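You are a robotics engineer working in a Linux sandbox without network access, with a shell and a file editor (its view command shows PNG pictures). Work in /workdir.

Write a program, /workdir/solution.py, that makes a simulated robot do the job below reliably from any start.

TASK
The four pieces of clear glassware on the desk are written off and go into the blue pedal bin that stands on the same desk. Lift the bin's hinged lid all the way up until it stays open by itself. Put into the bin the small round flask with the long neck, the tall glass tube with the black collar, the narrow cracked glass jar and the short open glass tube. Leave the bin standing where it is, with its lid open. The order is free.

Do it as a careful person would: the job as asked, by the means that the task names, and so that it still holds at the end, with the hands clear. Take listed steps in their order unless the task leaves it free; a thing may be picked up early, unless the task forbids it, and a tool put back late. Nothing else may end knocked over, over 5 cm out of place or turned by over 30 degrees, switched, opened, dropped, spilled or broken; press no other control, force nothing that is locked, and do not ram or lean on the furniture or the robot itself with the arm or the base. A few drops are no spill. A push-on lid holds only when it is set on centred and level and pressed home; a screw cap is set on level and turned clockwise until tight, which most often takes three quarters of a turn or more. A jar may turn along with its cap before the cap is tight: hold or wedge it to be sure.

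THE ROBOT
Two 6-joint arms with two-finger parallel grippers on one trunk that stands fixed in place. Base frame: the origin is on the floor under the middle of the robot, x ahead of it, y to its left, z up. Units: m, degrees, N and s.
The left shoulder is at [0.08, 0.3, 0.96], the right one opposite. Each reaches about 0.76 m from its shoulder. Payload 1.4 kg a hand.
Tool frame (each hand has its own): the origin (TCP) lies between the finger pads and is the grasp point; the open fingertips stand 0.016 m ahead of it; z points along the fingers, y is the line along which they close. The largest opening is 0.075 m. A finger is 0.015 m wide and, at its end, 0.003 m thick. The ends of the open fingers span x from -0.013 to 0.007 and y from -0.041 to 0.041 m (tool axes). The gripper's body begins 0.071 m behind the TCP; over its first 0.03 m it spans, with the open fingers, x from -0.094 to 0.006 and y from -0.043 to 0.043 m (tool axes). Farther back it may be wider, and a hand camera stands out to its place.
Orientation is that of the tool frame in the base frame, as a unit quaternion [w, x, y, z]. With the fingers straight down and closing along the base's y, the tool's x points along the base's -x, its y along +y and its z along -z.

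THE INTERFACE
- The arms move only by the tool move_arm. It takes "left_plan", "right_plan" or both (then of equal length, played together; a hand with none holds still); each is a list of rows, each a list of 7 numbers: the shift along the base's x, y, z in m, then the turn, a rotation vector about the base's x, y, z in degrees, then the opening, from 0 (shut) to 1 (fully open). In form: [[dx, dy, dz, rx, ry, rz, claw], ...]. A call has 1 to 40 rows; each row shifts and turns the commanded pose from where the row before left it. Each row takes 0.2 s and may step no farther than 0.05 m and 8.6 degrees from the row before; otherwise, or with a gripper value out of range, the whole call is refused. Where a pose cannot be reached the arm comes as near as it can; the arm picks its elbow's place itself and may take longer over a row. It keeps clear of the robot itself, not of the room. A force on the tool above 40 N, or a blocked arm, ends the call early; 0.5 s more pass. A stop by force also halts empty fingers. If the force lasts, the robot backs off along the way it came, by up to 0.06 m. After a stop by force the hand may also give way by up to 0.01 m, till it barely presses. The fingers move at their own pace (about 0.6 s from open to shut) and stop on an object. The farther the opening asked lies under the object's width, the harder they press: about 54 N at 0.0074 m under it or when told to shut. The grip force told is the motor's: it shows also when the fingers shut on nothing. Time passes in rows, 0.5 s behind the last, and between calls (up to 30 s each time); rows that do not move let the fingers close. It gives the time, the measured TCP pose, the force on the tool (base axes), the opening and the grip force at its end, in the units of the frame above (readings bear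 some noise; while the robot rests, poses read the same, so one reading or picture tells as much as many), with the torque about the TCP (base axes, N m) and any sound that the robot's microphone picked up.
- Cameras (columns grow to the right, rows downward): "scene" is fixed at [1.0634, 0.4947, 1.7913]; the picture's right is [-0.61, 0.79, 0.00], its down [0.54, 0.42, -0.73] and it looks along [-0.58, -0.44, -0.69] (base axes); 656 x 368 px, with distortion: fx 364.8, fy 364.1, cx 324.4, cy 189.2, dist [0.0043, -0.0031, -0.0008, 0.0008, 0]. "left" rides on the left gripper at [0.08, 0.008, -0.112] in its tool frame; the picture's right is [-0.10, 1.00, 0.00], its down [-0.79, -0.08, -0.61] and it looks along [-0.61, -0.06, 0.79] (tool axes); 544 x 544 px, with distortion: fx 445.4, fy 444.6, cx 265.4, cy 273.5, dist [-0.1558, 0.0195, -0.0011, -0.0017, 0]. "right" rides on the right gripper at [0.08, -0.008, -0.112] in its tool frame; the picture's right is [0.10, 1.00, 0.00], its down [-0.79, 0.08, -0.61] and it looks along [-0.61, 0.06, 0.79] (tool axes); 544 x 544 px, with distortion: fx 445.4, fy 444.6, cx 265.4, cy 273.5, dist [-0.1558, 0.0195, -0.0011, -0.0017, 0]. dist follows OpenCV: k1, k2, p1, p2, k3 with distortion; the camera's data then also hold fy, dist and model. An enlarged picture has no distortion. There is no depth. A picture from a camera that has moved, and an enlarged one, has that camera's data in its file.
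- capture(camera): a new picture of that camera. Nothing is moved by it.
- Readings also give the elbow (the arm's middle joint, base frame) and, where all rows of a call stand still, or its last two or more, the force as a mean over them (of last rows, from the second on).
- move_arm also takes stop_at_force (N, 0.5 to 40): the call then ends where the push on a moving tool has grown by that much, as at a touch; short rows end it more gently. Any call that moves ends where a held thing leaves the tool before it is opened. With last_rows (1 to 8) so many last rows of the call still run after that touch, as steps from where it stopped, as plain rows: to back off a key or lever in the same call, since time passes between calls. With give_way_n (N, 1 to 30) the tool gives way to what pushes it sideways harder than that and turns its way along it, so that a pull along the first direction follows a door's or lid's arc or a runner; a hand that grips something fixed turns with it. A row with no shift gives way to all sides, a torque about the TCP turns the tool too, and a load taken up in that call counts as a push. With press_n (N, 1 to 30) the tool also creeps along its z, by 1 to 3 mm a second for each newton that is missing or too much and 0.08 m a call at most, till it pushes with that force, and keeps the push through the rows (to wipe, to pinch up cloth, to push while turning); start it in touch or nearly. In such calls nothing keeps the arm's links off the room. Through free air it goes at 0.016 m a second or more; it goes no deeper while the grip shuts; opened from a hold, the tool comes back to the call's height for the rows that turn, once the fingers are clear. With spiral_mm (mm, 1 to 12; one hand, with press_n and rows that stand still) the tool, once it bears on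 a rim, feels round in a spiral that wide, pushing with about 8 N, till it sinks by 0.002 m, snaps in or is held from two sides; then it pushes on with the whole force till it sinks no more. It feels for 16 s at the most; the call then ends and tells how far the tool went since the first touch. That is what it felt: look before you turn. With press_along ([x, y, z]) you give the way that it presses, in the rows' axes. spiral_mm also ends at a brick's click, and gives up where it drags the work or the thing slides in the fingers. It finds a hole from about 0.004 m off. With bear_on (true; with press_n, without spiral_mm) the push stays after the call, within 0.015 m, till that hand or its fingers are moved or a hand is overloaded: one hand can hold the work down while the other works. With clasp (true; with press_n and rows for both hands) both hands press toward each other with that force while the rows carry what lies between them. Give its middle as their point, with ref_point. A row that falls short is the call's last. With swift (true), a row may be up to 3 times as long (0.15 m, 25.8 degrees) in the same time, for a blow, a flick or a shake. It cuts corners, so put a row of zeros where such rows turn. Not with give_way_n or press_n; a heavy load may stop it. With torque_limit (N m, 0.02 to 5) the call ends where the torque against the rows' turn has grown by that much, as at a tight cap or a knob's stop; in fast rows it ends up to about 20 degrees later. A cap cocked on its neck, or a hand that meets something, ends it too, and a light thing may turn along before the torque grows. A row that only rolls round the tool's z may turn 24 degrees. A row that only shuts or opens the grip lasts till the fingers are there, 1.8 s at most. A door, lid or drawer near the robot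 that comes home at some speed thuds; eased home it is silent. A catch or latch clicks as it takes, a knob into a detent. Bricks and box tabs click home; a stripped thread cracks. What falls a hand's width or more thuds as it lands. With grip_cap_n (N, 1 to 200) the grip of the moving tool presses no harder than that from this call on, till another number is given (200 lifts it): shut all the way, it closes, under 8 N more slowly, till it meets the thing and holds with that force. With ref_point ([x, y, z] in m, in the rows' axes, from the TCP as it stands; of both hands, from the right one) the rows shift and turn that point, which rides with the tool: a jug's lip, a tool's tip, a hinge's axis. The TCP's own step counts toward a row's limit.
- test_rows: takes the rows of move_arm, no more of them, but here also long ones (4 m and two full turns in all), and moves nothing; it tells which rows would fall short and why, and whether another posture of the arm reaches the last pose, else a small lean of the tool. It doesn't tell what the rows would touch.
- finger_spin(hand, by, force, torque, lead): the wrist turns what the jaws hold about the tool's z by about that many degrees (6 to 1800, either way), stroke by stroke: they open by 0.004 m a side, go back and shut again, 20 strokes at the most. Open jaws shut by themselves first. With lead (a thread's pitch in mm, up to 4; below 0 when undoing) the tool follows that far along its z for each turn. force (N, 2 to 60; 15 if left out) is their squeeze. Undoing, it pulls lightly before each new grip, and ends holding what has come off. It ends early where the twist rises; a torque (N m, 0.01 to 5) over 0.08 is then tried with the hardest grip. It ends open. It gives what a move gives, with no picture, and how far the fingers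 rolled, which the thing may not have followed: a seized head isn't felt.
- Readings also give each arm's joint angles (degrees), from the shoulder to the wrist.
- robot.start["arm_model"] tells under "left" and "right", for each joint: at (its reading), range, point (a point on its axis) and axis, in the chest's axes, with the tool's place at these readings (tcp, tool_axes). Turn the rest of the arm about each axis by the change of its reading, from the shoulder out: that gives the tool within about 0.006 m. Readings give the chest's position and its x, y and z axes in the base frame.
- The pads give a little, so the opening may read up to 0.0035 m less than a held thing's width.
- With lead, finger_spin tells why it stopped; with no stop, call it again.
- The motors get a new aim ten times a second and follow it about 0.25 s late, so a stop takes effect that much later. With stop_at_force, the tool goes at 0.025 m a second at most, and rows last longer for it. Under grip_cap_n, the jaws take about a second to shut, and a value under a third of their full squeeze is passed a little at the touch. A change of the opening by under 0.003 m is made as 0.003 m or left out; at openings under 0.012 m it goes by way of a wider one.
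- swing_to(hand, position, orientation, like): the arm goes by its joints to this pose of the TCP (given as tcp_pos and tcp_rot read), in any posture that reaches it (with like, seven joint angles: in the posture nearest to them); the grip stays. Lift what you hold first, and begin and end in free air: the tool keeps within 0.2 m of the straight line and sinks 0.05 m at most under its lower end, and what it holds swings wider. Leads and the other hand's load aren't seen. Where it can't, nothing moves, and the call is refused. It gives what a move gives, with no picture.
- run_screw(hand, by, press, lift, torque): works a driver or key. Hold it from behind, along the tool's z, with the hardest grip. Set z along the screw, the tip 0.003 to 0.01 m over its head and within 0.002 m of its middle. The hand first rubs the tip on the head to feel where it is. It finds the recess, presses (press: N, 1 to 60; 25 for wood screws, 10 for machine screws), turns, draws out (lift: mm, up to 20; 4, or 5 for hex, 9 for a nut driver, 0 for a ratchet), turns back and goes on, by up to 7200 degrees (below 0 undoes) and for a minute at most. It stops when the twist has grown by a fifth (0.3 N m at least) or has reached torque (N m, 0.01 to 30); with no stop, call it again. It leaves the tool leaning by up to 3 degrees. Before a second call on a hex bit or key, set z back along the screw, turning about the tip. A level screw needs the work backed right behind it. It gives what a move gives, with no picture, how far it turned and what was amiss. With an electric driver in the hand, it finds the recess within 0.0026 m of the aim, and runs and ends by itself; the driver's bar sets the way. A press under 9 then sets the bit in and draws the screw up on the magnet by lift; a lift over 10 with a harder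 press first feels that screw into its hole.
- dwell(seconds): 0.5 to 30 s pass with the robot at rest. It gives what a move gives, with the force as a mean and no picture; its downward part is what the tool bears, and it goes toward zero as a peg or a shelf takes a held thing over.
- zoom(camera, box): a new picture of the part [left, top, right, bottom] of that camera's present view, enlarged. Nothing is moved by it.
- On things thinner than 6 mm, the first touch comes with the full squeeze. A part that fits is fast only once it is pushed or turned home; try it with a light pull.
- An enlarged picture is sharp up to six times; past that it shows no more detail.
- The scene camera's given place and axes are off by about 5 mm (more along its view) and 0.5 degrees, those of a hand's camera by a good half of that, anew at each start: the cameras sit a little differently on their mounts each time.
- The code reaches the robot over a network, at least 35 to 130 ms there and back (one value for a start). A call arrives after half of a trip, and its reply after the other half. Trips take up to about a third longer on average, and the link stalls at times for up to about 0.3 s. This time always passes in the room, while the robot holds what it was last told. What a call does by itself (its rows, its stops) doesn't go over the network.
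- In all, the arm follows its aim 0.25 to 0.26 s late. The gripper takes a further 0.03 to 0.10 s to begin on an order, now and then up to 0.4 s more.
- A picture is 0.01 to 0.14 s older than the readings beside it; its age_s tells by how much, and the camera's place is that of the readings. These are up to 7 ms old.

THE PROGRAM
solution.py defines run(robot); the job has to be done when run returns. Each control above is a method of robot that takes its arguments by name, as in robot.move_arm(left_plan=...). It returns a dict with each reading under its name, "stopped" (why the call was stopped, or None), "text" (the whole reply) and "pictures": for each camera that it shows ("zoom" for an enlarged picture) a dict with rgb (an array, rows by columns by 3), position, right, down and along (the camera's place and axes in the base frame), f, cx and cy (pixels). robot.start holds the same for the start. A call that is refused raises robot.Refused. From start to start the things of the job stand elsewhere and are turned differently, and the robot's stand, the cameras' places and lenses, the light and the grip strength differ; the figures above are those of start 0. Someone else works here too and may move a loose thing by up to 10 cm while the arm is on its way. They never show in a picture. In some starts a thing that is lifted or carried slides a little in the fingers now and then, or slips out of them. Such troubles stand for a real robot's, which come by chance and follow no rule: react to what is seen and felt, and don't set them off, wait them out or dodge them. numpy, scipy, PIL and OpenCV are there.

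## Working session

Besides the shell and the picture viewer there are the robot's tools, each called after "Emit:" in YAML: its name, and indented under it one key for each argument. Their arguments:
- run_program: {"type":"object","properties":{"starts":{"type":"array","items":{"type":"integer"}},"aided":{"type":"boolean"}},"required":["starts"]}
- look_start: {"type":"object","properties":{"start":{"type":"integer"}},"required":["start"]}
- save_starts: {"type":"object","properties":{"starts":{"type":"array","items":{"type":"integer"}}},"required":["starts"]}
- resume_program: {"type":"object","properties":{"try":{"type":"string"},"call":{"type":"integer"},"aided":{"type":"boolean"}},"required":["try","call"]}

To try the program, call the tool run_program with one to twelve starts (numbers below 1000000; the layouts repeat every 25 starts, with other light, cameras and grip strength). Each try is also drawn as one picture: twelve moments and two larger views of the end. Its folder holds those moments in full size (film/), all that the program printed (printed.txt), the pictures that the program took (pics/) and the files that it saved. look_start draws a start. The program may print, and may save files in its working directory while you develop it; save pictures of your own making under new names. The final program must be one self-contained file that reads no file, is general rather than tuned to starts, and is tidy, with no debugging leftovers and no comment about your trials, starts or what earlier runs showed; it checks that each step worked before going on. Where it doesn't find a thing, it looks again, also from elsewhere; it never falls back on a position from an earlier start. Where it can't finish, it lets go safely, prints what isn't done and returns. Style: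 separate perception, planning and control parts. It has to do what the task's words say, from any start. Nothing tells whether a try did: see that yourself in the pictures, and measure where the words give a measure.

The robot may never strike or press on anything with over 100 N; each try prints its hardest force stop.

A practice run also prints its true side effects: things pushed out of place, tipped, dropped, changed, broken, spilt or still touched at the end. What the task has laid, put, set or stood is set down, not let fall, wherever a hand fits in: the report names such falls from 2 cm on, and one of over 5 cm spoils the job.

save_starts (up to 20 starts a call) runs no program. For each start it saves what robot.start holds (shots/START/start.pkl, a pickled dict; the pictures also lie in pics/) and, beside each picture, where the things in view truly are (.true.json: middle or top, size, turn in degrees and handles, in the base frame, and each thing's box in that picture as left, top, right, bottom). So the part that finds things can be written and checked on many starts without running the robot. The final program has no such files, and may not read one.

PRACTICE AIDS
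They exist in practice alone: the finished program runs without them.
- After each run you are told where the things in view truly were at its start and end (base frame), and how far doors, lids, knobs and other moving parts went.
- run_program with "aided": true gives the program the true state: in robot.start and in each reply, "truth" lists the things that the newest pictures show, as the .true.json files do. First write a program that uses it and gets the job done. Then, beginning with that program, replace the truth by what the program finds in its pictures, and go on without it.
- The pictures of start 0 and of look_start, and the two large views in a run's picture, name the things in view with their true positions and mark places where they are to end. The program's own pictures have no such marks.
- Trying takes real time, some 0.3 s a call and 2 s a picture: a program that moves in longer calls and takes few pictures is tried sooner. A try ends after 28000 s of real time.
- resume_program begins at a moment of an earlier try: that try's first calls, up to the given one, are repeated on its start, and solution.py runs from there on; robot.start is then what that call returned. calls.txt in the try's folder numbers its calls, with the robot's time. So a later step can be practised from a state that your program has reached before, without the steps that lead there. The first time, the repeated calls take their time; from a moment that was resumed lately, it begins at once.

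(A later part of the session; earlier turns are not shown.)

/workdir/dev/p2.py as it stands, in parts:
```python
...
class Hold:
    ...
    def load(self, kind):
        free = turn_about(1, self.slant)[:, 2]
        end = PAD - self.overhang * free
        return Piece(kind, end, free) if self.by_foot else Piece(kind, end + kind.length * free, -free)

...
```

```bash
cd /workdir; sed -n 318,458p dev/p2.py
```

```text
        return (lack(clearance(world, body, q), 0.04) + overreach(q, 3) ** 2
                + lack(MOUTH_RADIUS - norm(line[:, :2]), 0.03) / 2 + lack(line[:, 2], -0.5)
                + np.square((sight - UP) / [0.05, 0.16, 0.1]).sum(1))

    seeds = [[bearing(body.hand, world.bin.foot), 35, 45, 70, 0, roll] for roll in (-100, 100)]
    q, _ = min((minimise(cost, seed, [5, 8, 10, 8, 15, 10], first=400) for seed in seeds),
               key=lambda pair: pair[1])
    if overreach(q) > 0 or clearance(world, body, q) < 0.022:
        raise Failed(f"the {body.hand} camera does not get over the bin")
    return q


@dataclass(frozen=True, eq=False)
class LidStroke:
    """Shut fingertips go under the lid's tab and push the lid round its hinge."""
    hand: str
    shape: np.ndarray       # yaw, pitch and roll at the start, halfway and the end; last contact
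    cost: float = 0.0

    def pose(self, bin_, angle):
        tcp, axes = stroke_poses(self.shape[None], bin_, np.atleast_1d(angle).astype(float))
        return (tcp[0], axes[0]) if np.ndim(angle) else (tcp[0, 0], axes[0, 0])

    def ready_pose(self, bin_, away):
        tcp, axes = ready_poses(self.shape[None], bin_, away)
        return tcp[0], axes[0]


def stroke_poses(shapes, bin_, angles):
    t = np.clip(angles / LID_STOP, 0, 1)[:, None]
    blend = np.hstack([(1 - t) * (1 - 2 * t), 4 * t * (1 - t), t * (2 * t - 1)])
    yaw, pitch, roll = np.moveaxis(blend @ shapes[:, :9].reshape(-1, 3, 3), -1, 0)
    axes = attitude(yaw + bin_.heading, pitch, roll)
    along = np.interp(angles, [5, 20], [2 * BIN_RADIUS + 0.004, 2 * BIN_RADIUS - 0.012])
    slide = np.interp(angles, [25, 85], [0.0, 1.0])
    contact = stack(slide * shapes[:, 9:10], -(along + slide * (shapes[:, 10:11] - along)), -0.008)
    return bin_.to_base(lid_to_bin(contact, angles)) - axes @ FINGERTIP, axes


def ready_poses(shapes, bin_, away):
    """Below the tab and `away` from the bin's wall."""
    tcp, axes = stroke_poses(shapes, bin_, np.zeros(1))
    return tcp[:, 0] + bin_.to_base(np.array([0.0, -away, -0.025])) - bin_.foot, axes[:, 0]


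def plan_lid_stroke(world, hand):
    bin_, body = world.bin, Body(hand, 0.0)
    angles = np.array([0, 0, 0, 12, 25, 40, 55, 70, 82, LID_STOP + 2.0])
    wish = np.array([35, -5, 90, 35, -15, 45, 45, -20, 0, -0.01, 0.235])
    tolerance = np.array([20, 12, 15, 25, 20, 30, 25, 20, 30, 0.04, 0.04])

    def measures(shapes):
        tcp, axes = stroke_poses(shapes, bin_, angles)
        tcp[:, 0], tcp[:, 1] = (ready_poses(shapes, bin_, away)[0] for away in (0.06, 0.0))
        q = joints_for(hand, tcp, axes)
        centres, radii = body.balls(q)
        lid = lid_gap(centres, bin_, angles[:, None]) - radii
        rest = np.minimum(world.things_gap(centres), world.desk_gap(centres)) - radii
        gaps = np.minimum(lid, rest)
        fingers = gaps[..., TIP_BALLS:2 * len(FINGER_BALLS)].min((1, 2))
        palm = np.minimum(gaps[..., 2 * len(FINGER_BALLS):].min(2),
                          self_gap(body, q, centres, radii)).min(1)
        return q, fingers, palm

    def cost(shapes):
        q, fingers, palm = measures(shapes)
        on_lid = LID_RADIUS - np.hypot(shapes[:, 9], shapes[:, 10] - LID_RADIUS)
        return (2 * lack(fingers, 0.012) + lack(palm, 0.04) + 4 * lack(on_lid, 0.018)
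                + overreach(q, 10).max(1) ** 2 / 10 + np.square((shapes - wish) / tolerance).sum(1))

    best, value = minimise(cost, wish, tolerance, size=120, rounds=25, first=600)
    q, fingers, palm = measures(best[None])
    if overreach(q).max() > 0 or fingers[0] < -0.007 or palm[0] < 0.015:
        return None
    return LidStroke(hand, best, value)


# ----------------------------------------------------------------------------
# Planning: grasps, the way down into the bin, and the routes that join them
# ----------------------------------------------------------------------------

PAD = np.array([-0.002, 0.0, 0.007])        # middle of the fingertips' pads
STAND_OFF = 0.06
LIFT = 0.035
LEAST_GAP, WANTED_GAP = 0.0015, 0.012       # between the arm and the bin on the way down
LEAST_PLAY = 0.009          # of the hand across the bin, in which it would jam
RIM_SPARE = 0.004           # more for the camera where it could catch on the rim
FLARE = 0.6                 # of the funnel over the bin's mouth
SHORT_FALL, LONGEST_FALL = 0.032, 0.045     # wanted and allowed where the hand does not reach the floor
STANDING_HEIGHT = 0.19      # what stands on the bin's floor ends below this
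LONGEST_SPAN = 0.66         # from an arm's foot to the middle of a bin that it serves
STAGING_COST, FAIR_COST = 7.0, 30.0


@dataclass(frozen=True)
class Hold:
    """How a piece sits between the fingertips."""
    slant: float            # of its free end from the fingers' direction, towards the camera
    overhang: float = 0.007     # of its held end beyond the pads' middle
    by_foot: bool = False

    def load(self, kind):
        free = turn_about(1, self.slant)[:, 2]
        end = PAD - self.overhang * free
        return Piece(kind, end, free) if self.by_foot else Piece(kind, end + kind.length * free, -free)

    def body(self, hand, kind):
        height = self.overhang if self.by_foot else kind.length - self.overhang
        return Body(hand, 2 * kind.radius(height), self.load(kind))


def overhang_of(load):
    """How far a piece in the tool frame reaches beyond the pads' middle with its held end."""
    height = (PAD - load.foot) @ load.axis
    return min(height, load.kind.length - height)


def frame_round(axis):
    """Axes whose z is `axis`."""
    across = unit(np.cross([0.3, 0.9, 0.3], axis))
    return np.stack([across, np.cross(axis, across), axis], -1)


def grasp_pose(load, middle, axis, spin):
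    """Tool poses, spun about a piece with this middle and axis, that hold it as `load`."""
    axes = frame_round(axis) @ turn_about(2, spin) @ frame_round(load.axis).T
    return middle - axes @ load.middle, axes


def held(piece, tcp, axes):
    """The piece in the frame of a tool at this pose."""
    return piece.moved(-axes.T @ tcp, axes.T)


@dataclass(frozen=True, eq=False)
class Grasp:
    hand: str
    hold: Hold
    axes: np.ndarray
    cost: float
```

```bash
cd /workdir; cat dev/p3.py dev/p4.py
```

```text
# ----------------------------------------------------------------------------
# Control: one arm
# ----------------------------------------------------------------------------

FREE_STEP, CARRY_STEP, NEAR_STEP, TOUCH_STEP = 0.044, 0.034, 0.018, 0.009       # metres a row
GRIP_FORCE = 30.0
LEAST_ELBOW = 22.0          # a straighter arm is beyond what the robot follows
DRAW_IN = np.array([0.0, -0.489, 1.0, -0.511, 0.0, 0.0])    # bends the elbow, with the wrist kept in line
SINK = np.array([0.0, 110.0, 0.0, -110.0, 0.0, 0.0])        # lowers the tool, per metre


def drawn_in(q, elbow):
    """These postures with the elbow bent at least so far."""
    return q + np.maximum(elbow - q[..., 2:3], 0) * DRAW_IN


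class Arm:
    """Moves one arm through true postures, making up for its readings' errors and its friction."""

    def __init__(self, robot, hand, calibration):
        self.robot, self.hand, self.calibration = robot, hand, calibration
        self.reading = robot.start
        self.claw = min(self.opening / MAX_OPENING, 1.0)
        self.load = None
        self.trail = []             # postures passed since the last planned move through free air
        self.adrift = False         # whether the robot has changed the commanded pose by itself
        # By how much each joint trails its command: friction either way, and sag.
        self.friction, self.sag = np.array([0.23, 0.52, 0.5, 0.45, 0.27, 0.3]), np.zeros(6)
        self.rest()

    def rest(self):
        """Take the pose that is read as the one commanded and wanted."""
        self.command = read_pose(self.reading, self.hand)
        self.goal = self.joints

    @property
    def angles(self):
        return self.reading[self.hand + "_joint angles"]

    @property
    def overstretched(self):
        """Whether the elbow has gone through the straight, from where the arm cannot draw in."""
        return self.angles[3] < ELBOW_BEND + 2

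    @property
    def read_joints(self):
        """The posture, with the elbow on its usual side, that puts the tool where it is read."""
        swing, shoulder, _, elbow, bend, side, roll = self.angles
        mirror = -1 if self.hand == "left" else 1
        q = np.array([mirror * swing, shoulder, elbow, bend, mirror * (side - 90), mirror * roll])
        return drawn_in(q, 2 * ELBOW_BEND - elbow)

    @property
    def joints(self):
        return self.read_joints + self.calibration.offsets(self.hand)

    @property
    def pose(self):
        return tool_pose(self.hand, self.joints)

    @property
    def lag(self):
        return joints_for(self.hand, *self.command) - self.read_joints - self.sag

    @property
    def miss(self):
        """From where the tool was last sent to where it has got."""
        return self.pose[0] - tool_pose(self.hand, self.goal)[0]

    @property
    def opening(self):
        return self.reading[self.hand + "_opening"]

    @property
    def body(self):
        return Body(self.hand, self.opening, self.load)

    def send(self, rows, **options):
        for first in range(0, len(rows), 40):
            plan = [[*map(float, row), float(self.claw)] for row in rows[first:first + 40]]
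            try:
                self.reading = self.robot.move_arm(**{self.hand + "_plan": plan}, **options)
            except self.robot.Refused as refusal:
                raise Failed(f"a move of the {self.hand} arm was refused: {refusal}") from refusal
            stopped = self.reading["stopped"]
            if stopped or "out of reach" in self.reading["text"]:
                self.command, self.adrift = read_pose(self.reading, self.hand), True
            if stopped:
                self.goal = self.joints
            if self.load and ("left the tool" in (stopped or "") or self.opening < self.load.kind.radius(1.0)):
                piece, self.load = self.load.moved(*self.pose), None
                raise Slipped(piece)
            if stopped:
                raise Failed(f"the {self.hand} arm stopped: {stopped}")

    def rows_through(self, places, turns):
        """The rows that take the commanded pose through these poses."""
        turns = Rotation.from_matrix(np.concatenate([self.command[1][None], turns]))
        return np.hstack([np.diff(places, axis=0, prepend=[self.command[0]]),
                          (turns[1:] * turns[:-1].inv()).as_rotvec(degrees=True)])

    def command_poses(self, places, turns):
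        rows, self.command = self.rows_through(places, turns), (places[-1], turns[-1])
        self.send(rows)

    def run_through(self, aims, step):
        """Command these joint readings one after the other at `step` a row, easing in and out."""
        places, turns = tool_pose(self.hand, drawn_in(aims, LEAST_ELBOW))
        rows = self.rows_through(places, turns)
        progress = np.cumsum([0, *np.maximum(norm(rows[:, :3]), norm(rows[:, 3:]) / 190) / step + 1e-6])
        count = int(progress[-1]) + 3
        pace = np.minimum(np.minimum(np.arange(count), np.arange(count)[::-1]) + 1, 3)
        marks = np.cumsum(pace) / pace.sum() * progress[-1]
        places, turns = np.vstack([self.command[0], places]), [self.command[1], *turns]
        self.command_poses(np.column_stack([np.interp(marks, progress, column) for column in places.T]),
                           Slerp(progress, Rotation.from_matrix(turns))(marks).as_matrix())

    def swing(self, q):
        """Command the pose of joint readings near the present ones outright, and not as a step."""
        tcp, axes = tool_pose(self.hand, q)
        with suppress(self.robot.Refused):
            self.reading = self.robot.swing_to(
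                hand=self.hand, position=tcp.tolist(), like=list(self.angles),
                orientation=np.roll(Rotation.from_matrix(axes).as_quat(), 1).tolist())
            self.rest()
            if not self.reading["stopped"]:
                self.command, self.adrift = (tcp, axes), False

    def recover(self):
        """In free air, make sure of the commanded pose and bring the elbow to its usual side.

        The elbow of a straight arm goes the way that the hand tips as it draws in.
        """
        bent = drawn_in(self.read_joints, 30.0)
        straight = bent + (ELBOW_BEND - bent[2]) * DRAW_IN - [0.0, 0.0, 0.0, 8.4, 0.0, 0.0]
        for _ in range(6):
            if self.overstretched:
                self.swing(straight)
                places, turns = tool_pose(self.hand, np.array([straight] * 6 + [bent]))
                places[:-1] += 0.0015 * unit(places[0] - turns[0] @ WRIST_TO_TCP - arm_base(self.hand))
                self.command_poses(places, turns)
                self.goal = self.joints
        if self.overstretched:
            raise Failed(f"the {self.hand} elbow stays overstretched")
        if self.adrift:
            self.swing(bent)

    def follow(self, path, step):
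        """Pass through these postures, leading each joint by what it trails in its direction."""
        self.trail += [self.goal, *path[:-1]]
        leads = [self.lag]
        for move in np.diff(path, axis=0, prepend=[self.joints]):
            leads.append(np.clip(leads[-1] + 3 * move, -self.friction, self.friction))
        self.goal = path[-1]
        self.run_through(path - self.calibration.offsets(self.hand) + leads[1:] + self.sag, step)
        if norm(self.miss) < 0.01:
            surplus = 0.2 * np.clip(self.lag - leads[-1], -0.5, 0.5)
            self.sag = self.sag + surplus
            self.friction = np.clip(self.friction + surplus * leads[-1] / self.friction, 0.1, 1.2)

    def travel(self, world, goal):
        """Go to a posture by a planned path; a stretched arm is first seen to draw in."""
        self.recover()
        if np.abs(goal - self.joints).max() < 2.0:
            return
        path = plan_path(world, self.body, self.joints, goal)[1:]
        for part in filter(len, np.split(path, [np.argmax(path[:, 2] > BENT_ELBOW)])):
            try:
                self.follow(part, CARRY_STEP if self.load else FREE_STEP)
            finally:
                self.trail = []
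            if self.overstretched or norm(self.miss) > 0.03:
                self.goal = self.joints
                raise Failed(f"the {self.hand} arm did not arrive")

    def slide(self, tcp, axes=None, step=NEAR_STEP):
        """Go straight to a pose."""
        start, turn = self.pose
        turns = Rotation.from_matrix([turn, turn if axes is None else axes])
        share = np.linspace(0, 1, int(norm(tcp - start) / 0.008) + 2)[1:]
        self.follow(joints_for(self.hand, start + np.outer(share, tcp - start),
                               Slerp([0, 1], turns)(share).as_matrix()), step)

    def retrace(self):
        """Back out to where the last planned move ended."""
        if self.trail:
            trail = np.array(self.trail)
            here = norm(tool_pose(self.hand, trail)[0] - self.pose[0]).argmin()
            try:
                self.follow(trail[here::-1], TOUCH_STEP)
            finally:
                self.trail = list(trail[:here + 1]) if self.reading["stopped"] else []

    def level(self, q=None):
        """The height of the load's lowest point, now or in these postures."""
        return lowest_point(self.body, self.joints if q is None else q)[1]

    def lower(self, path, level):
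        """Take the load down this path and on to this level, or till something holds the hand up."""
        stages = [path[first:first + 3] for first in range(0, len(path), 3)]
        for stage in stages + [path[-1:] + sunk * SINK for sunk in (0.004, 0.008, 0.012, 0.016)]:
            if self.level() < level or self.miss[2] > 0.013:
                return
            self.follow(stage, TOUCH_STEP)

    def let_go(self):
        """Take the push off the load and open the fingers a little."""
        if self.miss[2] > 0.005:
            self.follow(self.goal[None] - (self.miss[2] - 0.003) * SINK, TOUCH_STEP)
        width, opening, self.load = self.opening, released(self.body).opening, None
        self.set_opening(width + 0.005, rows=2)
        self.set_opening(opening, rows=2)

    def set_opening(self, opening, rows=6):
        self.claw = float(np.clip(opening / MAX_OPENING, 0, 1))
        self.send(np.zeros((rows, 6)), grip_cap_n=GRIP_FORCE)


# ----------------------------------------------------------------------------
# Control: the job
# ----------------------------------------------------------------------------

LID_OPEN = 87.0             # least angle of a lid that is all the way up, as the cameras show it
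LEAST_OVERHANG = -0.004     # of a piece that is safe to carry


class Job:
    def __init__(self, robot):
        self.eyes = Eyes(robot)
        self.arms = {hand: Arm(robot, hand, self.eyes.calibration) for hand in HANDS}
        self.pieces = {}            # those known to be on the desk, by kind
        self.binned = {}            # how far each of the others had to fall in the bin
        self.origin = None          # where the piece in hand was taken
        self.knows_mouth = set()    # the hands that have measured the bin's mouth

    @property
    def missing(self):
        carried = [arm.load.kind for arm in self.arms.values() if arm.load]
        return [kind for kind in KINDS if kind not in [*self.pieces, *self.binned, *carried]]

    def world(self, arm, cautious=False):
        idle = self.arms[other_hand(arm.hand)]
        unseen = max([kind.length for kind in self.missing if cautious], default=0.0)
        return World(self.eyes.bin, tuple(self.pieces.values()), arm_rods(idle.body, idle.joints), unseen)

    def park(self, arm):
        arm.retrace()
        arm.travel(self.world(arm), PARKED)

    def point_camera(self, arm, target, distance, dip, turn=0.0, roll=0.0):
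        world = self.world(arm, cautious=True)
        yaw = bearing(arm.hand, target) + turn
        arm.travel(world, plan_view(world, arm.body, target, distance, yaw, dip, roll))

    def watch_bin(self):
        if self.eyes.watch_bin() > 0.012:
            self.knows_mouth.clear()

    def watch_lid(self, *other_views):
        self.watch_bin()
        self.eyes.watch_lid(*other_views)

    # Finding things

    def calibrate(self, arm):
        """Look at the bin with the wrist in different postures."""
        sightings = 0
        for turn, dip, roll in ((0, 10, 0), (25, 25, 70), (-20, 25, -70), (15, 5, -35), (-15, 15, 35)):
            if sightings < 3:
                with suppress(Failed):
                    self.point_camera(arm, self.eyes.bin.foot + 0.28 * UP, 0.37, dip, turn, roll)
                    sightings += self.eyes.sight_bin(arm, BODY_EDGE)[0]
        self.park(arm)

    def measure_mouth(self, arm):
        """Look at the open bin's rim from above, with the wrist rolled different ways."""
        sightings = 0
        for dip, roll in ((70, -100), (60, 0), (70, 100), (70, 45), (70, -45)):
            if sightings < 3:
                with suppress(Failed):
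                    self.point_camera(arm, self.eyes.bin.foot + BIN_HEIGHT * UP, 0.25, dip, roll=roll)
                    sightings += self.eyes.sight_bin(arm, RIM_EDGE)[0]
        if sightings < 2:
            self.calibrate(arm)
            raise Failed(f"the {arm.hand} camera does not show the bin's rim")
        self.knows_mouth.add(arm.hand)
        self.peek(arm)

    def peek(self, arm):
        """See what lies in the bin."""
        with suppress(Failed):
            arm.travel(self.world(arm), plan_peek(self.world(arm), arm.body))
            self.eyes.look_into_bin(arm)

    def take_in(self, view, candidates):
        known = [(piece, 5.0) for piece in self.pieces.values()]
        self.pieces = distinct(view.place, known + candidates, LEAST_SCORE)

    def search(self):
        """Find the missing pieces: with the scene camera first, then with the hands' cameras."""
        for lying in (False, True):
            if self.missing:
                self.take_in(self.eyes.scene, self.eyes.scan(self.missing, lying))
        for x, y in ((0.03, 0.24), (0.1, 0.38), (-0.06, 0.36), (0.17, 0.17)):
            for arm in self.arms.values():
                if self.missing:
                    target = self.eyes.bin.foot + [x, y * np.sign(arm_base(arm.hand)[1]), 0.05]
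                    with suppress(Failed):
                        self.point_camera(arm, target, 0.42, 45, turn=-20 * np.sign(target[1] - self.eyes.bin.foot[1]))
                        self.search_view(self.eyes.hand_view(arm), target, 0.25)
                    self.park(arm)

    def search_view(self, view, middle, reach):
        for lying in (False, True):
            self.take_in(view, self.eyes.find_on_desk(view, self.missing, middle, (reach, reach), lying))

    # The lid

    def push_lid(self, arm, bite):
        """One stroke of the lid, with the fingertips `bite` nearer the bin than planned."""
        arm.set_opening(0.0)
        stroke = plan_lid_stroke(self.world(arm), arm.hand)
        if stroke is None:
            raise Failed(f"the {arm.hand} hand does not reach the lid")
        arm.travel(self.world(arm), joints_for(arm.hand, *stroke.ready_pose(self.eyes.bin, 0.06)))
        for away in (0.025, -bite):
            arm.slide(*stroke.ready_pose(self.eyes.bin, away), TOUCH_STEP)
        if norm(arm.miss) > 0.003:
            arm.slide(*stroke.ready_pose(self.eyes.bin, -bite), TOUCH_STEP)
        bin_ = self.eyes.bin
        for angles in (np.linspace(0, 30, 16), np.linspace(30, LID_STOP + 2, 33)):
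            arm.follow(joints_for(arm.hand, *stroke.pose(bin_, angles)), TOUCH_STEP)
            self.watch_lid()
            if self.eyes.lid < 15:
                raise Failed("the lid did not rise")
        arm.slide(arm.pose[0] + bin_.to_base(np.array([-0.03, -0.06, 0.0])) - bin_.foot)
        arm.trail = []

    def check_lid(self, arm):
        """Measure the lid's angle with the scene camera and, along the hinge, with the hand's."""
        self.point_camera(arm, self.eyes.bin.to_base(HINGE + 0.08 * UP), 0.45, 0)
        self.watch_lid(self.eyes.hand_view(arm))

    def open_lid(self):
        for attempt in range(4):
            if self.eyes.lid >= LID_OPEN:
                return
            strokes = [plan_lid_stroke(self.world(arm), arm.hand) for arm in self.arms.values()]
            strokes = sorted(filter(None, strokes), key=lambda stroke: stroke.cost)
            if not strokes:
                break
            arm = self.arms[strokes[-1 if attempt == 3 else 0].hand]
            try:
                self.push_lid(arm, 0.002 * attempt)
                self.check_lid(arm)
            except Failed as trouble:
                print("Trouble:", trouble)
                arm.retrace()
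                self.calibrate(arm)
                self.watch_lid()
            self.park(arm)
        if self.eyes.lid < LID_OPEN:
            raise Failed("the lid does not open")

    # The pieces

    def inspect(self, arm, kind):
        """Measure a piece from near by; if it is not in its place, look round for it."""
        piece = self.pieces[kind]
        self.point_camera(arm, piece.middle, 0.3, 30 if piece.upright else 55)
        view = self.eyes.hand_view(arm)
        alike = [other for other in KINDS if other.radius(0.0) == kind.radius(0.0) and other not in self.binned]
        seen = self.eyes.resting_piece(view, [replace(piece, kind=other) for other in alike], (0.01, 0.01, 0.003))
        del self.pieces[kind]
        if seen is None:
            self.search_view(view, piece.middle, 0.15)
            raise Failed(f"the {kind.name} is not where it was")
        if seen.kind in self.pieces:
            self.pieces[kind] = replace(self.pieces[seen.kind], kind=kind)
        self.pieces[seen.kind] = seen
        if seen.kind is not kind:
            raise Failed(f"the {seen.kind.name} was taken for the {kind.name}")

    def track(self, arm, kind, spread):
        piece = self.eyes.resting_piece(self.eyes.hand_view(arm), [self.pieces[kind]], spread)
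        if piece is None:
            raise Failed(f"the {arm.hand} camera has lost the {kind.name}")
        self.pieces[kind] = piece
        return piece

    def pick(self, arm, kind, hold):
        """Take a piece off the desk, steering by the hand's camera."""
        arm.set_opening(MAX_OPENING)
        self.inspect(arm, kind)
        grasp = plan_grasp(self.world(arm), arm.hand, self.pieces[kind], hold)
        if grasp is None:
            raise Failed(f"the {kind.name} cannot be taken as planned")
        arm.travel(self.world(arm), joints_for(arm.hand, *grasp.pose(self.pieces[kind], STAND_OFF)))
        arm.slide(*grasp.pose(self.track(arm, kind, (0.007, 0.007, 0.004)), 0.025))
        for attempt in range(5):
            tcp, axes = grasp.pose(self.track(arm, kind, (0.004, 0.004, 0.003)))
            if norm(tcp - arm.pose[0]) < 0.0025 + 0.0008 * attempt:
                break
            arm.slide(tcp, axes, TOUCH_STEP)
        load = held(self.pieces[kind], *arm.pose)
        arm.set_opening(0.0)
        if abs(arm.opening - hold.body(arm.hand, kind).opening) > 0.006:
            arm.set_opening(MAX_OPENING)
            raise Failed(f"the fingers missed the {kind.name}")
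        arm.load = load.moved(np.array([0.0, -load.middle[1], 0.0]))
        self.origin = self.pieces.pop(kind)
        arm.slide(arm.pose[0] + LIFT * UP)
        arm.trail = []
        self.check_load(arm)
        if overhang_of(arm.load) < LEAST_OVERHANG and self.origin.upright:
            self.stand(arm, self.origin)
            raise Failed(f"the {kind.name} has slid to the fingers' ends")

    def check_load(self, arm):
        """Measure how the piece sits in the hand."""
        arm.load = self.eyes.held_piece(arm) or arm.load

    def stand(self, arm, spot):
        """Stand the hand's piece on the desk."""
        world, kind = self.world(arm), spot.kind
        grasp = plan_placing(world, arm.body, spot)
        if grasp is None:
            raise Failed(f"no place to stand the {kind.name}")
        tcp, axes = grasp
        arm.travel(world, joints_for(arm.hand, tcp + LIFT * UP, axes))
        self.check_load(arm)
        tcp, axes = plan_placing(world, arm.body, spot) or grasp
        arm.lower(joints_for(arm.hand, tcp + np.outer([0.025, 0.015, 0.004], UP), axes), world.desk - 0.002)
        piece = arm.load.moved(*arm.pose)
        arm.let_go()
        self.pieces[kind] = Piece(kind, np.array([*piece.foot[:2], world.desk]))
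        arm.set_opening(MAX_OPENING)
        arm.slide(arm.pose[0] - STAND_OFF * arm.pose[1][:, 2])
        arm.trail = []

    def set_in(self, arm, attempt):
        """Take the hand's piece down into the bin and let go of it there."""
        kind = arm.load.kind
        arm.travel(self.world(arm), plan_descent(self.eyes.bin, arm.body, attempt)[1][0])
        self.watch_bin()
        if arm.hand not in self.knows_mouth:
            raise Failed("the bin has been moved")
        self.check_load(arm)
        landing, path = plan_descent(self.eyes.bin, arm.body, attempt)
        levels = arm.level(path)
        clear = np.clip(np.sum(levels > max(landing.bin.floor[2] + STANDING_HEIGHT, landing.level + 0.04)),
                        2, len(path) - 1)
        arm.travel(self.world(arm), path[0])
        arm.follow(path[1:clear], NEAR_STEP)
        arm.lower(path[clear:], landing.stop_level(levels[-1]))
        fall, end = landing.fall(arm.body, arm.joints), lowest_point(arm.body, arm.joints)[0]
        if not landing.takes(fall):
            raise Failed(f"the {kind.name} has stopped {1000 * fall:.0f} mm from where it was to stand")
        arm.let_go()
        self.binned[kind] = max(fall, 0.0)
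        self.eyes.expect_in_bin(Piece(kind, np.array([*end[:2], landing.level])))

    def deliver(self, arm):
        """Set the hand's piece down in the bin and look in; failing that, stand it on the desk again."""
        for attempt in range(3):
            if arm.load and arm.hand in self.knows_mouth:
                self.attempt(self.set_in, arm, attempt)
                arm.retrace()
        if arm.load:
            self.put_back(arm)
        self.watch_bin()
        self.peek(arm)

    def put_back(self, arm):
        """Stand the hand's piece where it was taken, or on a free spot near by."""
        origin = Piece(arm.load.kind, np.array([*self.origin.middle[:2], self.eyes.bin.foot[2]]))
        spots = sorted(free_spots(self.world(arm), origin), key=lambda pair: pair[1])
        for spot in [origin, *(spot for spot, _ in spots)]:
            if arm.load and plan_placing(self.world(arm), arm.body, spot):
                self.stand(arm, spot)

    def move_one(self):
        """Take one piece into the bin, or to a place from which it can go in."""
        arm = next((arm for arm in self.arms.values() if arm.load), None)
        if arm:
            return self.deliver(arm)
        self.watch_lid()
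        self.open_lid()
        self.search()
        route = next_route({hand: self.world(arm) for hand, arm in self.arms.items()})
        if route is None:
            self.pieces.clear()
            raise Failed("no piece is found within reach")
        arm = self.arms[route.grasp.hand]
        if route.spot is None and arm.hand not in self.knows_mouth:
            self.measure_mouth(arm)
        self.pick(arm, route.kind, route.grasp.hold)
        if route.spot:
            self.stand(arm, route.spot)
        else:
            self.deliver(arm)

    # The whole job

    def prepare(self):
        for arm in self.arms.values():
            if self.eyes.scene is None:
                arm.follow(np.linspace(arm.joints, PARKED, 30), FREE_STEP)
                arm.trail = []
            else:
                self.park(arm)
        self.watch_lid()
        self.take_in(self.eyes.scene, self.eyes.scan(self.missing, lying=False))
        for hand in reversed(HANDS):
            self.calibrate(self.arms[hand])
        self.search()

    def attempt(self, step, *arguments):
        """Run a step, and tell whether it worked."""
        try:
            step(*arguments)
            return True
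        except Failed as trouble:
            print("Trouble:", trouble)
            if isinstance(trouble, Slipped) and self.eyes.bin.covers(trouble.piece.middle):
                piece, floor = trouble.piece, self.eyes.bin.floor[2]
                self.binned[piece.kind] = min(piece.foot[2], piece.mouth[2]) - floor
                self.eyes.expect_in_bin(Piece(piece.kind, np.array([*piece.middle[:2], floor])))
            return False

    def run(self):
        if not any(self.attempt(self.prepare) for _ in range(3)):
            return print("Not done: the bin was not found, and nothing was touched.")
        failures = 0
        for _ in range(20):
            if len(self.binned) < len(KINDS) and failures < 8:
                failures += not self.attempt(self.move_one)
                for arm in self.arms.values():
                    self.attempt(self.park, arm)
        for arm in self.arms.values():
            if arm.load:
                self.attempt(self.put_back, arm)
            self.attempt(self.park, arm)
        self.attempt(self.watch_lid)
        self.attempt(self.open_lid)
        self.report()

    def report(self):
        for kind in KINDS:
            if kind in self.binned:
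                print(f"The {kind.name} is in the bin, let go from {1000 * self.binned[kind]:.0f} mm.")
            else:
                print(f"Not done: the {kind.name} is not in the bin.")
        print("The lid stands open." if self.eyes.lid >= LID_OPEN else "Not done: the lid is not all the way up.")


def run(robot):
    Job(robot).run()
```

```bash
cd /workdir; cat dev/p1b.py; cat dev/seq.py dev/x.py dev/load.py dev/ed.py
```

```text
# ----------------------------------------------------------------------------
# Perception: the robot's cameras
# ----------------------------------------------------------------------------

LEAST_SCORE, SURE_SCORE = 0.5, 0.85     # of a piece that shows, and of one that is beyond doubt


def read_pose(reading, hand):
    w, x, y, z = reading[hand + "_tcp_rot"]
    return np.array(reading[hand + "_tcp_pos"]), Rotation.from_quat([x, y, z, w]).as_matrix()


class Eyes:
    """Takes pictures, and keeps the estimate of the bin and of the cameras' errors."""

    def __init__(self, robot):
        self.robot = robot
        start = robot.start
        self.mounts = {hand: mount_error(View(start["pictures"][hand]), *read_pose(start, hand),
                                         start[hand + "_opening"]) for hand in HANDS}
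        self.calibration = Calibration()
        self.scene = None           # the latest picture of the scene camera
        self.scene_foot = None      # the bin's foot as that camera places it
        self.heading = self.lid = 0.0
        self.contents = {}          # the pieces in the bin by kind, measured from its foot

    @property
    def bin(self):
        foot = self.calibration.foot
        return Bin(foot, self.heading, self.lid, tuple(piece.moved(foot) for piece in self.contents.values()))

    def take(self, camera):
        return View(self.robot.capture(camera=camera)["pictures"][camera])

    def watch_bin(self):
        """Follow the bin in the scene camera; gives how far it has moved."""
        view = self.take("scene")
        foot, score = fit_bin_foot(view, DESK_Z)
        if score < 0.1:
            raise Failed("the scene camera does not show the bin")
        moved = 0.0 if self.scene_foot is None else norm(foot - self.scene_foot)
        if self.scene_foot is None:
            self.calibration.place_bin(foot, 0.014)
            self.scene_foot = foot
        elif moved > 0.0025:
            self.calibration.place_bin(self.bin.foot + foot - self.scene_foot, 0.001 + 0.05 * moved)
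            self.scene_foot = foot
        view.move(self.bin.foot - foot)
        self.scene = view
        return moved

    def watch_lid(self, *other_views):
        """Measure the lid in the latest scene picture and these others."""
        seen, score = fit_lid([self.scene, *other_views], self.bin)
        if score > 0.2:
            self.heading, self.lid = seen.heading, seen.lid

    def raw_view(self, arm):
        """The hand camera's picture, placed by the arm's readings, with an empty hand masked out."""
        view, (tcp, axes) = self.take(arm.hand), read_pose(arm.reading, arm.hand)
        view.move(axes @ self.mounts[arm.hand])
        balls = arm.body.tool_balls()[:2 * len(FINGER_BALLS)]
        for finger in () if arm.load else (balls[0::2], balls[1::2]):
            view.hide(tcp + finger[:, :3] @ axes.T, finger[:, 3] - 0.002)
        view.hidden[int(0.76 * len(view.hidden)):] = 1
        return view

    def hand_view(self, arm):
        """The hand camera's picture, in its true place beside the fingers."""
        view = self.raw_view(arm)
        view.move(*reading_error(arm.hand, arm.read_joints, self.calibration.offsets(arm.hand)))
        return view

    def sight_bin(self, arm, edge):
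        """Refine the calibration from this hand's view of the bin; gives whether it showed, and the view."""
        view, hand, q = self.raw_view(arm), arm.hand, arm.read_joints
        showed = self.calibration.observe(view, hand, q, edge)
        view.move(*reading_error(hand, q, self.calibration.offsets(hand), self.calibration.slack(hand)))
        return showed, view

    def expect_in_bin(self, piece):
        self.contents[piece.kind] = piece.moved(-self.bin.foot)

    def look_into_bin(self, arm):
        """Find the bin's contents with this hand's camera; one that does not show keeps its place."""
        _, view = self.sight_bin(arm, RIM_EDGE)
        bin_, candidates = self.bin, []
        for piece in bin_.contents:
            found = [fit_resting(view, piece, (0.008, 0.008, 0.002), 2.0 if piece.upright else 6.0)]
            if piece.upright and found[0][1] < SURE_SCORE:
                found.append(fit_leaning(view, found[0][0], bin_.floor))
            for lying in (False, True):
                if max(score for _, score in found) < SURE_SCORE:
                    found += find_pieces(view, [piece.kind], bin_.covers, bin_.floor, (0.1, 0.1), lying)
            candidates += [(seen, score + 0.2 * np.exp(-norm(seen.middle - piece.middle) / 0.03))
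                           for seen, score in found]
        for piece in distinct(view.place, candidates, LEAST_SCORE).values():
            self.expect_in_bin(piece)

    @staticmethod
    def resting_piece(view, guesses, spread):
        """The guess that this view bears out best, in its true place; None if it shows none of them."""
        seen, score = max((fit_resting(view, piece, spread, 1.2 if piece.upright else 6.0) for piece in guesses),
                          key=lambda fit: fit[1])
        return seen if score > 0.8 * LEAST_SCORE else None

    def held_piece(self, arm):
        """How the hand's piece sits now, in the tool frame; None if the picture does not tell."""
        view, (tcp, axes) = self.hand_view(arm), arm.pose
        piece, fits = arm.load.moved(tcp, axes), []
        outward = piece.axis * np.sign((piece.middle - tcp) @ piece.axis)
        for slid in (0.0, 0.012, 0.024, 0.036, -0.012):
            seen, score = fit_held(view, piece.moved(slid * outward), tcp, axes)
            if overhang_of(held(seen, tcp, axes)) > -0.012:
                fits.append((seen, score - 4 * norm(seen.middle - piece.middle)))
                if score > SURE_SCORE:
                    break
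        seen, score = max(fits, key=lambda fit: fit[1], default=(None, 0.0))
        return held(seen, tcp, axes) if score > LEAST_SCORE else None

    def find_on_desk(self, view, kinds, middle, reach, lying):
        """Scored candidates for these pieces round a place on the desk."""
        bin_ = self.bin
        found = find_pieces(view, kinds, lambda places: ~bin_.covers(places),
                            np.array([*middle[:2], bin_.foot[2]]), reach, lying)
        return [(piece, score - 0.2 * lying) for piece, score in found]

    def scan(self, kinds, lying):
        """Candidates for these pieces from enlarged scene pictures of the desk round the bin."""
        found, reach = [], np.array([0.2, 0.13, 0.0])
        for y in (-0.36, -0.12, 0.12, 0.36):
            middle = self.bin.foot + [0.05, y, 0.0]
            view = self.overview(middle - reach - 0.03 * UP, middle + reach + 0.17 * UP)
            found += self.find_on_desk(view, kinds, middle, reach[:2], lying)
        return found

    def overview(self, low, high):
        """The scene camera's picture, enlarged round the box between two corners."""
        corners = stack(*np.meshgrid(*zip(low, high))).reshape(-1, 3)
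        pixels = np.clip(self.scene.project(corners), 0, self.scene.rgb.shape[1::-1])
        box = [int(edge) for edge in (*pixels.min(0), *pixels.max(0))]
        if min(box[2] - box[0], box[3] - box[1]) < 20:
            return self.scene
        view = View(self.robot.zoom(camera="scene", box=box)["pictures"]["zoom"])
        view.move(self.bin.foot - self.scene_foot)
        return view
exec(open('/workdir/dev/load.py').read())
def show(L,body,path):
    q=path[-1];g=funnel_gaps(replace(L.bin,contents=()),released(body),np.linspace(path[:-1],path[1:],3).reshape(-1,6)).min(0);s=(lowest_point(body,q)[0]-L.bin.foot)*1e3
    cen,rad=released(body).balls(path);gp=min([(piece_gap(cen,p)-rad).min() for p in L.bin.contents if p is not L.support],default=.099)
    G=funnel_gaps(L.bin,released(body),path);pl=(G[:,43]+G[:,:43].min(1)).min()
    k=np.abs(cen[:,43,2]-L.bin.foot[2]-BIN_HEIGHT).argmin()
    return 'rim %2.0f play %2.0f '%(G[k,43]*1e3+4,pl*1e3)+'%sh%2.0f t%2.0f g%2.0f/%2.0f/%2.0f q2 %2.0f r%4.0f..%4.0f (%3.0f %3.0f)'%('ON ' if L.support else '',L.fall(body,q)*1e3,np.degrees(np.arcsin(norm(load_axis(body,q)[:2]))),g[:53].min()*1e3,g[53:].min()*1e3,gp*1e3,path[:,2].min(),path[0,5],q[5],*s[:2])
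for s in map(int,sys.argv[1:]):
    b,ps=layout(s);b=replace(b,lid=94);ps={p.kind:p for p in ps};t0=time.time();out=[]
    for _ in range(9):
        if not ps: break
        r=next_route({h:world_of(b,tuple(ps.values()),h) for h in HANDS})
        if r is None: out.append('   NONE');break
        tag='%s %s %2.0f/%2.0f c%2.0f '%(r.kind.name[:2],r.grasp.hand[0],r.grasp.hold.slant,r.grasp.hold.overhang*1e3,r.cost)
        if r.spot: ps[r.kind]=r.spot;out.append('   '+tag+'stage');continue
        body=r.grasp.hold.body(r.grasp.hand,r.kind)
        try: L,path=plan_descent(b,body,0)
        except Failed as e: out.append('   '+tag+str(e));break
        out.append('   '+tag+show(L,body,path));del ps[r.kind]
        b=replace(b,contents=b.contents+(Piece(r.kind,np.array([*lowest_point(body,path[-1])[0][:2],L.level])),))
    print(s,b.foot[:2].round(2),'%.0fs'%(time.time()-t0));print('\n'.join(out),flush=True)


import pickle,time as _t
np.set_printoptions(precision=3,suppress=True,linewidth=170)
NAMES={FLASK:'volumetric flask',TALL_TUBE:'viscometer tube',JAR:'cracked jar',SHORT_TUBE:'corrosion tube'}
LOG=[];TR={};G={};TM={};MOVES=[]
def mm(v): return (np.asarray(v)*1000).round().astype(int).tolist()
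def keep(tag,v,**kw):
    LOG.append(dict(tag=tag,view={**v.__dict__,'channels':{},'rgb':cv2.imencode('.jpg',v.rgb.astype(np.uint8),[1,96])[1]},**kw))
class Spy:
    def __init__(s,r): s.r=r;s.start=r.start;s.n=0;s.Refused=r.Refused
    def __getattr__(s,k):
        def f(**kw):
            t0=_t.time();o=getattr(s.r,k)(**kw);s.n+=1;TM[k]=TM.get(k,0)+_t.time()-t0;G['T']=o.get('time_s',G.get('T'))
            for t in o.get('truth') or (): TR[t['name']]=t
            if o.get('heard'): print('   heard',o['heard'],'call',s.n)
            if 'out of reach' in o.get('text',''): print('   OUT OF REACH call',s.n)
            if o.get('stopped'): print('   STOP',o['stopped'][:90],'call',s.n)
            return o
        return f
def wrap(cls,name,after=None,before=None):
    f=getattr(cls,name)
    def g(self,*a,**k):
        if before: before(self,*a,**k)
        r=f(self,*a,**k)
        if after: after(self,r,*a,**k)
        return r
    setattr(cls,name,g)
def true_mid(kind):
    t=TR.get(NAMES[kind]);return np.array(t['centre']) if t else np.full(3,0.)
_fp=fit_piece;QUIET=[0]
def fit_piece(view,guess,shifts,tilts,pivot):
    seen,score=_fp(view,guess,shifts,tilts,pivot)
    if not QUIET[0]:
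        keep('fit',view,guess=(guess.kind.name,guess.foot,guess.axis),fit=(seen.foot,seen.axis),score=score);L=guess.kind.length
        print('   fit#%d'%(len(LOG)-1),guess.kind.name[:5],'sc %.2f'%score,'moved',mm(seen.at(L)-guess.at(L)),'tilt %.1f'%np.degrees(norm(seen.axis-guess.axis)),'err',mm(seen.middle-true_mid(guess.kind)) if TR else '')
    return seen,score
_fs=find_pieces
def find_pieces(*a):
    q=QUIET[0];QUIET[0]=1;r=_fs(*a);QUIET[0]=q;return r
def _li(s,arm,f=Eyes.look_into_bin):
    QUIET[0]=1;_hv=s.sight_bin;vs=[]
    def sb(a,e): r=_hv(a,e);vs.append(r[1]);return r
    s.sight_bin=sb
    try: f(s,arm)
    finally: del s.sight_bin;QUIET[0]=0
    keep('peek',vs[-1],foot=s.bin.foot,contents=[(p.kind.name,p.foot,p.axis) for p in s.bin.contents])
    print('   peek#%d'%(len(LOG)-1),[(p.kind.name[:2],mm(p.foot-s.bin.floor),int(np.degrees(np.arccos(min(p.axis[2],1)))),mm(p.middle-true_mid(p.kind)) if TR else '') for p in s.bin.contents])
Eyes.look_into_bin=_li
wrap(Calibration,'observe',lambda s,r,v,hand,q,edge:print('   bin',hand[0],'body' if edge is BODY_EDGE else 'rim','%d/%d'%s.debug,s.offsets(hand).round(1),mm(s.foot)),lambda s,v,hand,q,edge:keep('obs',v,hand=hand,q=q,body=edge is BODY_EDGE,mean=s.mean.copy(),cov=s.covariance.copy()))
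wrap(Eyes,'watch_bin',lambda s,r:r>.0025 and print('   BIN moved %.1f'%(r*1e3),mm(TR['broken glass bin']['centre'][:2]) if TR else ''))
wrap(Job,'take_in',lambda s,r,v,c:print('   found',[(p.kind.name[:2],round(float(x),2)) for p,x in sorted(c,key=lambda p:-p[1])[:6]],'missing',[k.name[:2] for k in s.missing]))
def _snap():
    j=G['job'];e=j.eyes
    pk=lambda p:p and (p.kind.name,p.foot,p.axis)
    LOG.append(dict(tag='state',call=G['spy'].n,mounts=e.mounts,mean=e.calibration.mean,cov=e.calibration.covariance,scene_foot=e.scene_foot,heading=e.heading,lid=e.lid,pieces=[pk(p) for p in j.pieces.values()],binned={k.name:h for k,h in j.binned.items()},contents=[pk(p) for p in e.contents.values()],knows=set(j.knows_mouth),arms={h:(a.command,a.goal,a.friction,a.sag,a.claw) for h,a in j.arms.items()}))
_nr=next_route
def next_route(w):
    r=_nr(w)
    if r: _snap();print('ROUTE',r.kind.name,r.grasp.hand,r.grasp.hold.slant,r.grasp.hold.overhang,r.spot and r.spot.foot,'call',G['spy'].n,'T %.0f'%G['T'])
    return r
wrap(Eyes,'watch_lid',lambda s,r,*a:print('   watch lid %.0f head %.0f'%(s.lid,s.heading)))
wrap(Job,'push_lid',before=lambda s,arm,b:print('LID',arm.hand,'call',G['spy'].n,'T %.0f'%G['T']))
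wrap(Arm,'slide',lambda s,r,tcp,*a,**k:print('      slide err',mm(s.miss)))
wrap(Arm,'run_through',lambda s,r,aims,step:MOVES.append(dict(hand=s.hand,call=G['spy'].n,aims=aims[[0,len(aims)//2,max(len(aims)-3,0),max(len(aims)-2,0),-1]],read=s.read_joints,goal=s.goal,joints=s.joints,step=step,load=s.load is not None,force=s.reading[s.hand+'_force'])))
wrap(Arm,'set_opening',lambda s,r,o,**k:o==0 and print('   shut',s.opening,s.reading[s.hand+'_grasp_force']))
wrap(Job,'check_load',lambda s,r,arm:print('   load open %.1f'%(arm.opening*1e3),'over %.0f'%(overhang_of(arm.load)*1e3),'slant %.0f'%np.degrees(np.arctan2(-arm.load.axis[0],-arm.load.axis[2]))))
def _low(s,r,path,level):
    j=G['job'];b=j.eyes.bin;g=funnel_gaps(b,released(s.body),s.joints);k=np.argsort(g)[:3];kind=s.load.kind;site=lowest_point(s.body,s.joints)[0]-b.foot;inb=b.covers(site+b.foot);floor=b.floor[2] if inb else b.foot[2]
    if TR: s.robot.capture(camera=s.hand)
    print('   LOW',kind.name[:5],'h %d plan %d'%((s.level()-floor)*1e3,(s.level(path[-1])-floor)*1e3),'miss',mm(s.miss),*(('gap',k,mm(g[k]),'site',mm(site[:2]),'q',s.joints.round()) if inb else ()),'F',s.reading[s.hand+'_force'],'err',mm(s.load.moved(*s.pose).middle-true_mid(kind)) if TR else '','tilt %.0f'%np.degrees(np.arccos(abs((s.pose[1]@s.load.axis)[2]))),'call',G['spy'].n)
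wrap(Arm,'lower',_low)
def run(robot):
    G['t0']=_t.time();G['spy']=Spy(robot);G['job']=Job(G['spy'])
    try: G['job'].run()
    finally: pickle.dump(LOG,open('log.pkl','wb'));pickle.dump(MOVES,open('moves.pkl','wb'));print('calls',G['spy'].n,{k:round(v) for k,v in TM.items()},'T %.0f'%G['T'],'cpu %.0f'%_t.process_time(),'t %.0f'%(_t.time()-G['t0']))
import pickle,glob,sys,time,json
exec(open('/workdir/dev/p0.py').read()+open('/workdir/dev/p1.py').read()+open('/workdir/dev/p1b.py').read()+open('/workdir/dev/p2.py').read())
np.set_printoptions(precision=3,suppress=True,linewidth=170)
NAMES={'volumetric flask':FLASK,'viscometer tube':TALL_TUBE,'cracked jar':JAR,'corrosion tube':SHORT_TUBE}
def load(run):
    D=pickle.load(open(f'/workdir/runs/{run}/data.pkl','rb'))
    for e in D['log']: e['pic']['rgb']=cv2.imdecode(e['pic']['rgb'],1)
    T=D['truth'];D['bin']=Bin(np.array([*T['broken glass bin']['centre'][:2],DESK_Z]))
    D['pieces']=[Piece(k,np.array([*T[n]['centre'][:2],DESK_Z])) for n,k in NAMES.items() if n in T]
    return D
def montage(ims,cols,path,w=None):
    if w: ims=[cv2.resize(i,(w,int(i.shape[0]*w/i.shape[1])),interpolation=cv2.INTER_AREA) for i in ims]
    H=max(i.shape[0] for i in ims);W=max(i.shape[1] for i in ims);M=np.zeros((H*-(-len(ims)//cols),W*cols,3),np.uint8)
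    for k,i in enumerate(ims): M[k//cols*H:k//cols*H+i.shape[0],k%cols*W:k%cols*W+i.shape[1]]=i if i.ndim==3 else i[...,None]
    cv2.imwrite(path,M)
def bgr(e): return np.ascontiguousarray(e['pic']['rgb'][...,::-1])
def pose_of(r,h):
    w,x,y,z=r[h+'_tcp_rot'];return np.array(r[h+'_tcp_pos']),Rotation.from_quat([x,y,z,w]).as_matrix()
def hand_view(e,opening=None):
    v=View(e['pic']);h=e['cam'];tcp,R=pose_of(e['reading'],h);balls=Body(h,e['reading'][h+'_opening']).tool_balls()[:2*len(FINGER_BALLS)]
    for k in(0,1): v.hide(tcp+balls[k::2,:3]@R.T,balls[k::2,3])
    return v,joints_for(h,tcp,R)
def mounts(s):
    S=pickle.load(open(f'/workdir/shots/{s}/start.pkl','rb'));return {h:mount_error(View(S['pictures'][h]),*pose_of(S,h),S[h+'_opening']) for h in HANDS}
def hand_view(e,M):
    v=View(e['pic']);h=e['cam'];tcp,R=pose_of(e['reading'],h);v.move(R@M[h]);balls=Body(h,e['reading'][h+'_opening']).tool_balls()[:2*len(FINGER_BALLS)]
    for k in(0,1): v.hide(tcp+balls[k::2,:3]@R.T,balls[k::2,3])
    v.hidden[410:]=1
    return v,joints_for(h,tcp,R)
def calibrated(s):
    D=load(f'015_start{s}');c=Calibration();c.place_bin(D['bin'].foot,.0003);M=mounts(s)
    for e in D['log']:
        if e['tag']=='bin':
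            v,q=hand_view(e,M);c.observe(v,e["cam"],q,BODY_EDGE)
    for e in D['log']:
        if e['cam'] in HANDS:
            v,q=hand_view(e,M);v.move(*reading_error(e['cam'],q,c.offsets(e['cam'])));e['view']=v
    return D
def layout(s):
    t=json.load(open(f'/workdir/shots/{s}/pics/000_scene.true.json'))['things']
    b=[x for x in t if x['name']=='broken glass bin'][0]
    return Bin(np.array([*b['centre'][:2],DESK_Z])),tuple(Piece(NAMES[x['name']],np.array([*x['centre'][:2],DESK_Z])) for x in t if x['name'] in NAMES)
def world_of(b,ps,h): return World(b,ps,arm_rods(Body(other_hand(h)),PARKED))
def views(run):
    L=pickle.load(open(f'/workdir/runs/{run}/log.pkl','rb'))
    for e in L:
        if 'view' in e:
            v=View.__new__(View);v.__dict__=e['view']
            if v.rgb.ndim<3: v.rgb=cv2.imdecode(v.rgb,1)
            v.rgb=v.rgb.astype(np.float32);e['view']=v
    return L
def dots(im,v,P,col=(0,0,255),r=1,S=1):
    for u in v.project(P): cv2.circle(im,tuple(((u+.5)*S-.5).round().astype(int).tolist()),r,col,-1)
def img(v): return np.ascontiguousarray(v.rgb[...,::-1].astype(np.uint8))
def sub(path, pairs):
    s=open(path).read()
    for a,b in pairs:
        assert s.count(a)==1,(path,a[:60],s.count(a))
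        s=s.replace(a,b)
    open(path,'w').write(s)
def between(path,a,b):
    s=open(path).read();i=s.index(a);return s[i:s.index(b,i)]
```

```bash
cd /workdir; mkdir -p bak/c2; cp dev/p*.py bak/c2/; grep -n "CAMERA_BALL\|PALM_BALLS\|TIP_BALLS" dev/p*.py; python3 - <<'E'
import pickle
S=pickle.load(open('shots/0/start.pkl','rb'))
for j in S['arm_model']['left']['joints'] if 'joints' in S['arm_model']['left'] else [S['arm_model']['left']]: print(j)
E
```

```text
dev/p2.py:24:PALM_BALLS = np.array(
dev/p2.py:35:TIP_BALLS = 8               # the first balls of a hand: the ends of both fingers
dev/p2.py:36:CAMERA_BALL = 2 * len(FINGER_BALLS) + len(PALM_BALLS) - 1
dev/p2.py:109:        parts = [fingers, PALM_BALLS]
dev/p2.py:377:        fingers = gaps[..., TIP_BALLS:2 * len(FINGER_BALLS)].min((1, 2))
dev/p2.py:539:    inside[..., CAMERA_BALL] -= RIM_SPARE * np.exp(-np.square(over[..., CAMERA_BALL] / 0.025))
dev/p2.py:568:    play = gaps[..., CAMERA_BALL, None] + gaps[..., :CAMERA_BALL].min(-1, keepdims=True)
{'at': [0.32, 26.71, 0.0, 93.38, 59.91, 89.67, -0.22], 'range': [[-148.0, 173.0], [-88.0, 118.0], [0.0, 0.0], [2.0, 175.0], [-88.0, 88.0], [2.0, 178.0], [-118.0, 118.0]], 'point': [[0.06, 0.3, -0.0409], [0.08, 0.2999, 0.0], [0.08, 0.2999, 0.0], [0.1987, 0.2992, 0.2358], [0.4407, 0.2978, 0.1649], [0.4802, 0.2977, 0.0909], [0.4407, 0.2977, 0.0556]], 'axis': [[0.0, 0.0, -1.0], [0.0056, 1.0, 0.0], [0.0, 0.0, 0.0], [0.0056, 1.0, 0.0], [0.0056, 1.0, 0.0], [1.0, -0.0056, 0.0], [0.0, 0.0058, 1.0]], 'slides': [False, False, False, False, False, False, False], 'tcp': [0.3967, 0.2973, -0.0754], 'tool_axes': [[-1.0, 0.0095, 0.0], [0.0095, 0.9999, -0.0058], [0.0, -0.0058, -1.0]]}
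```

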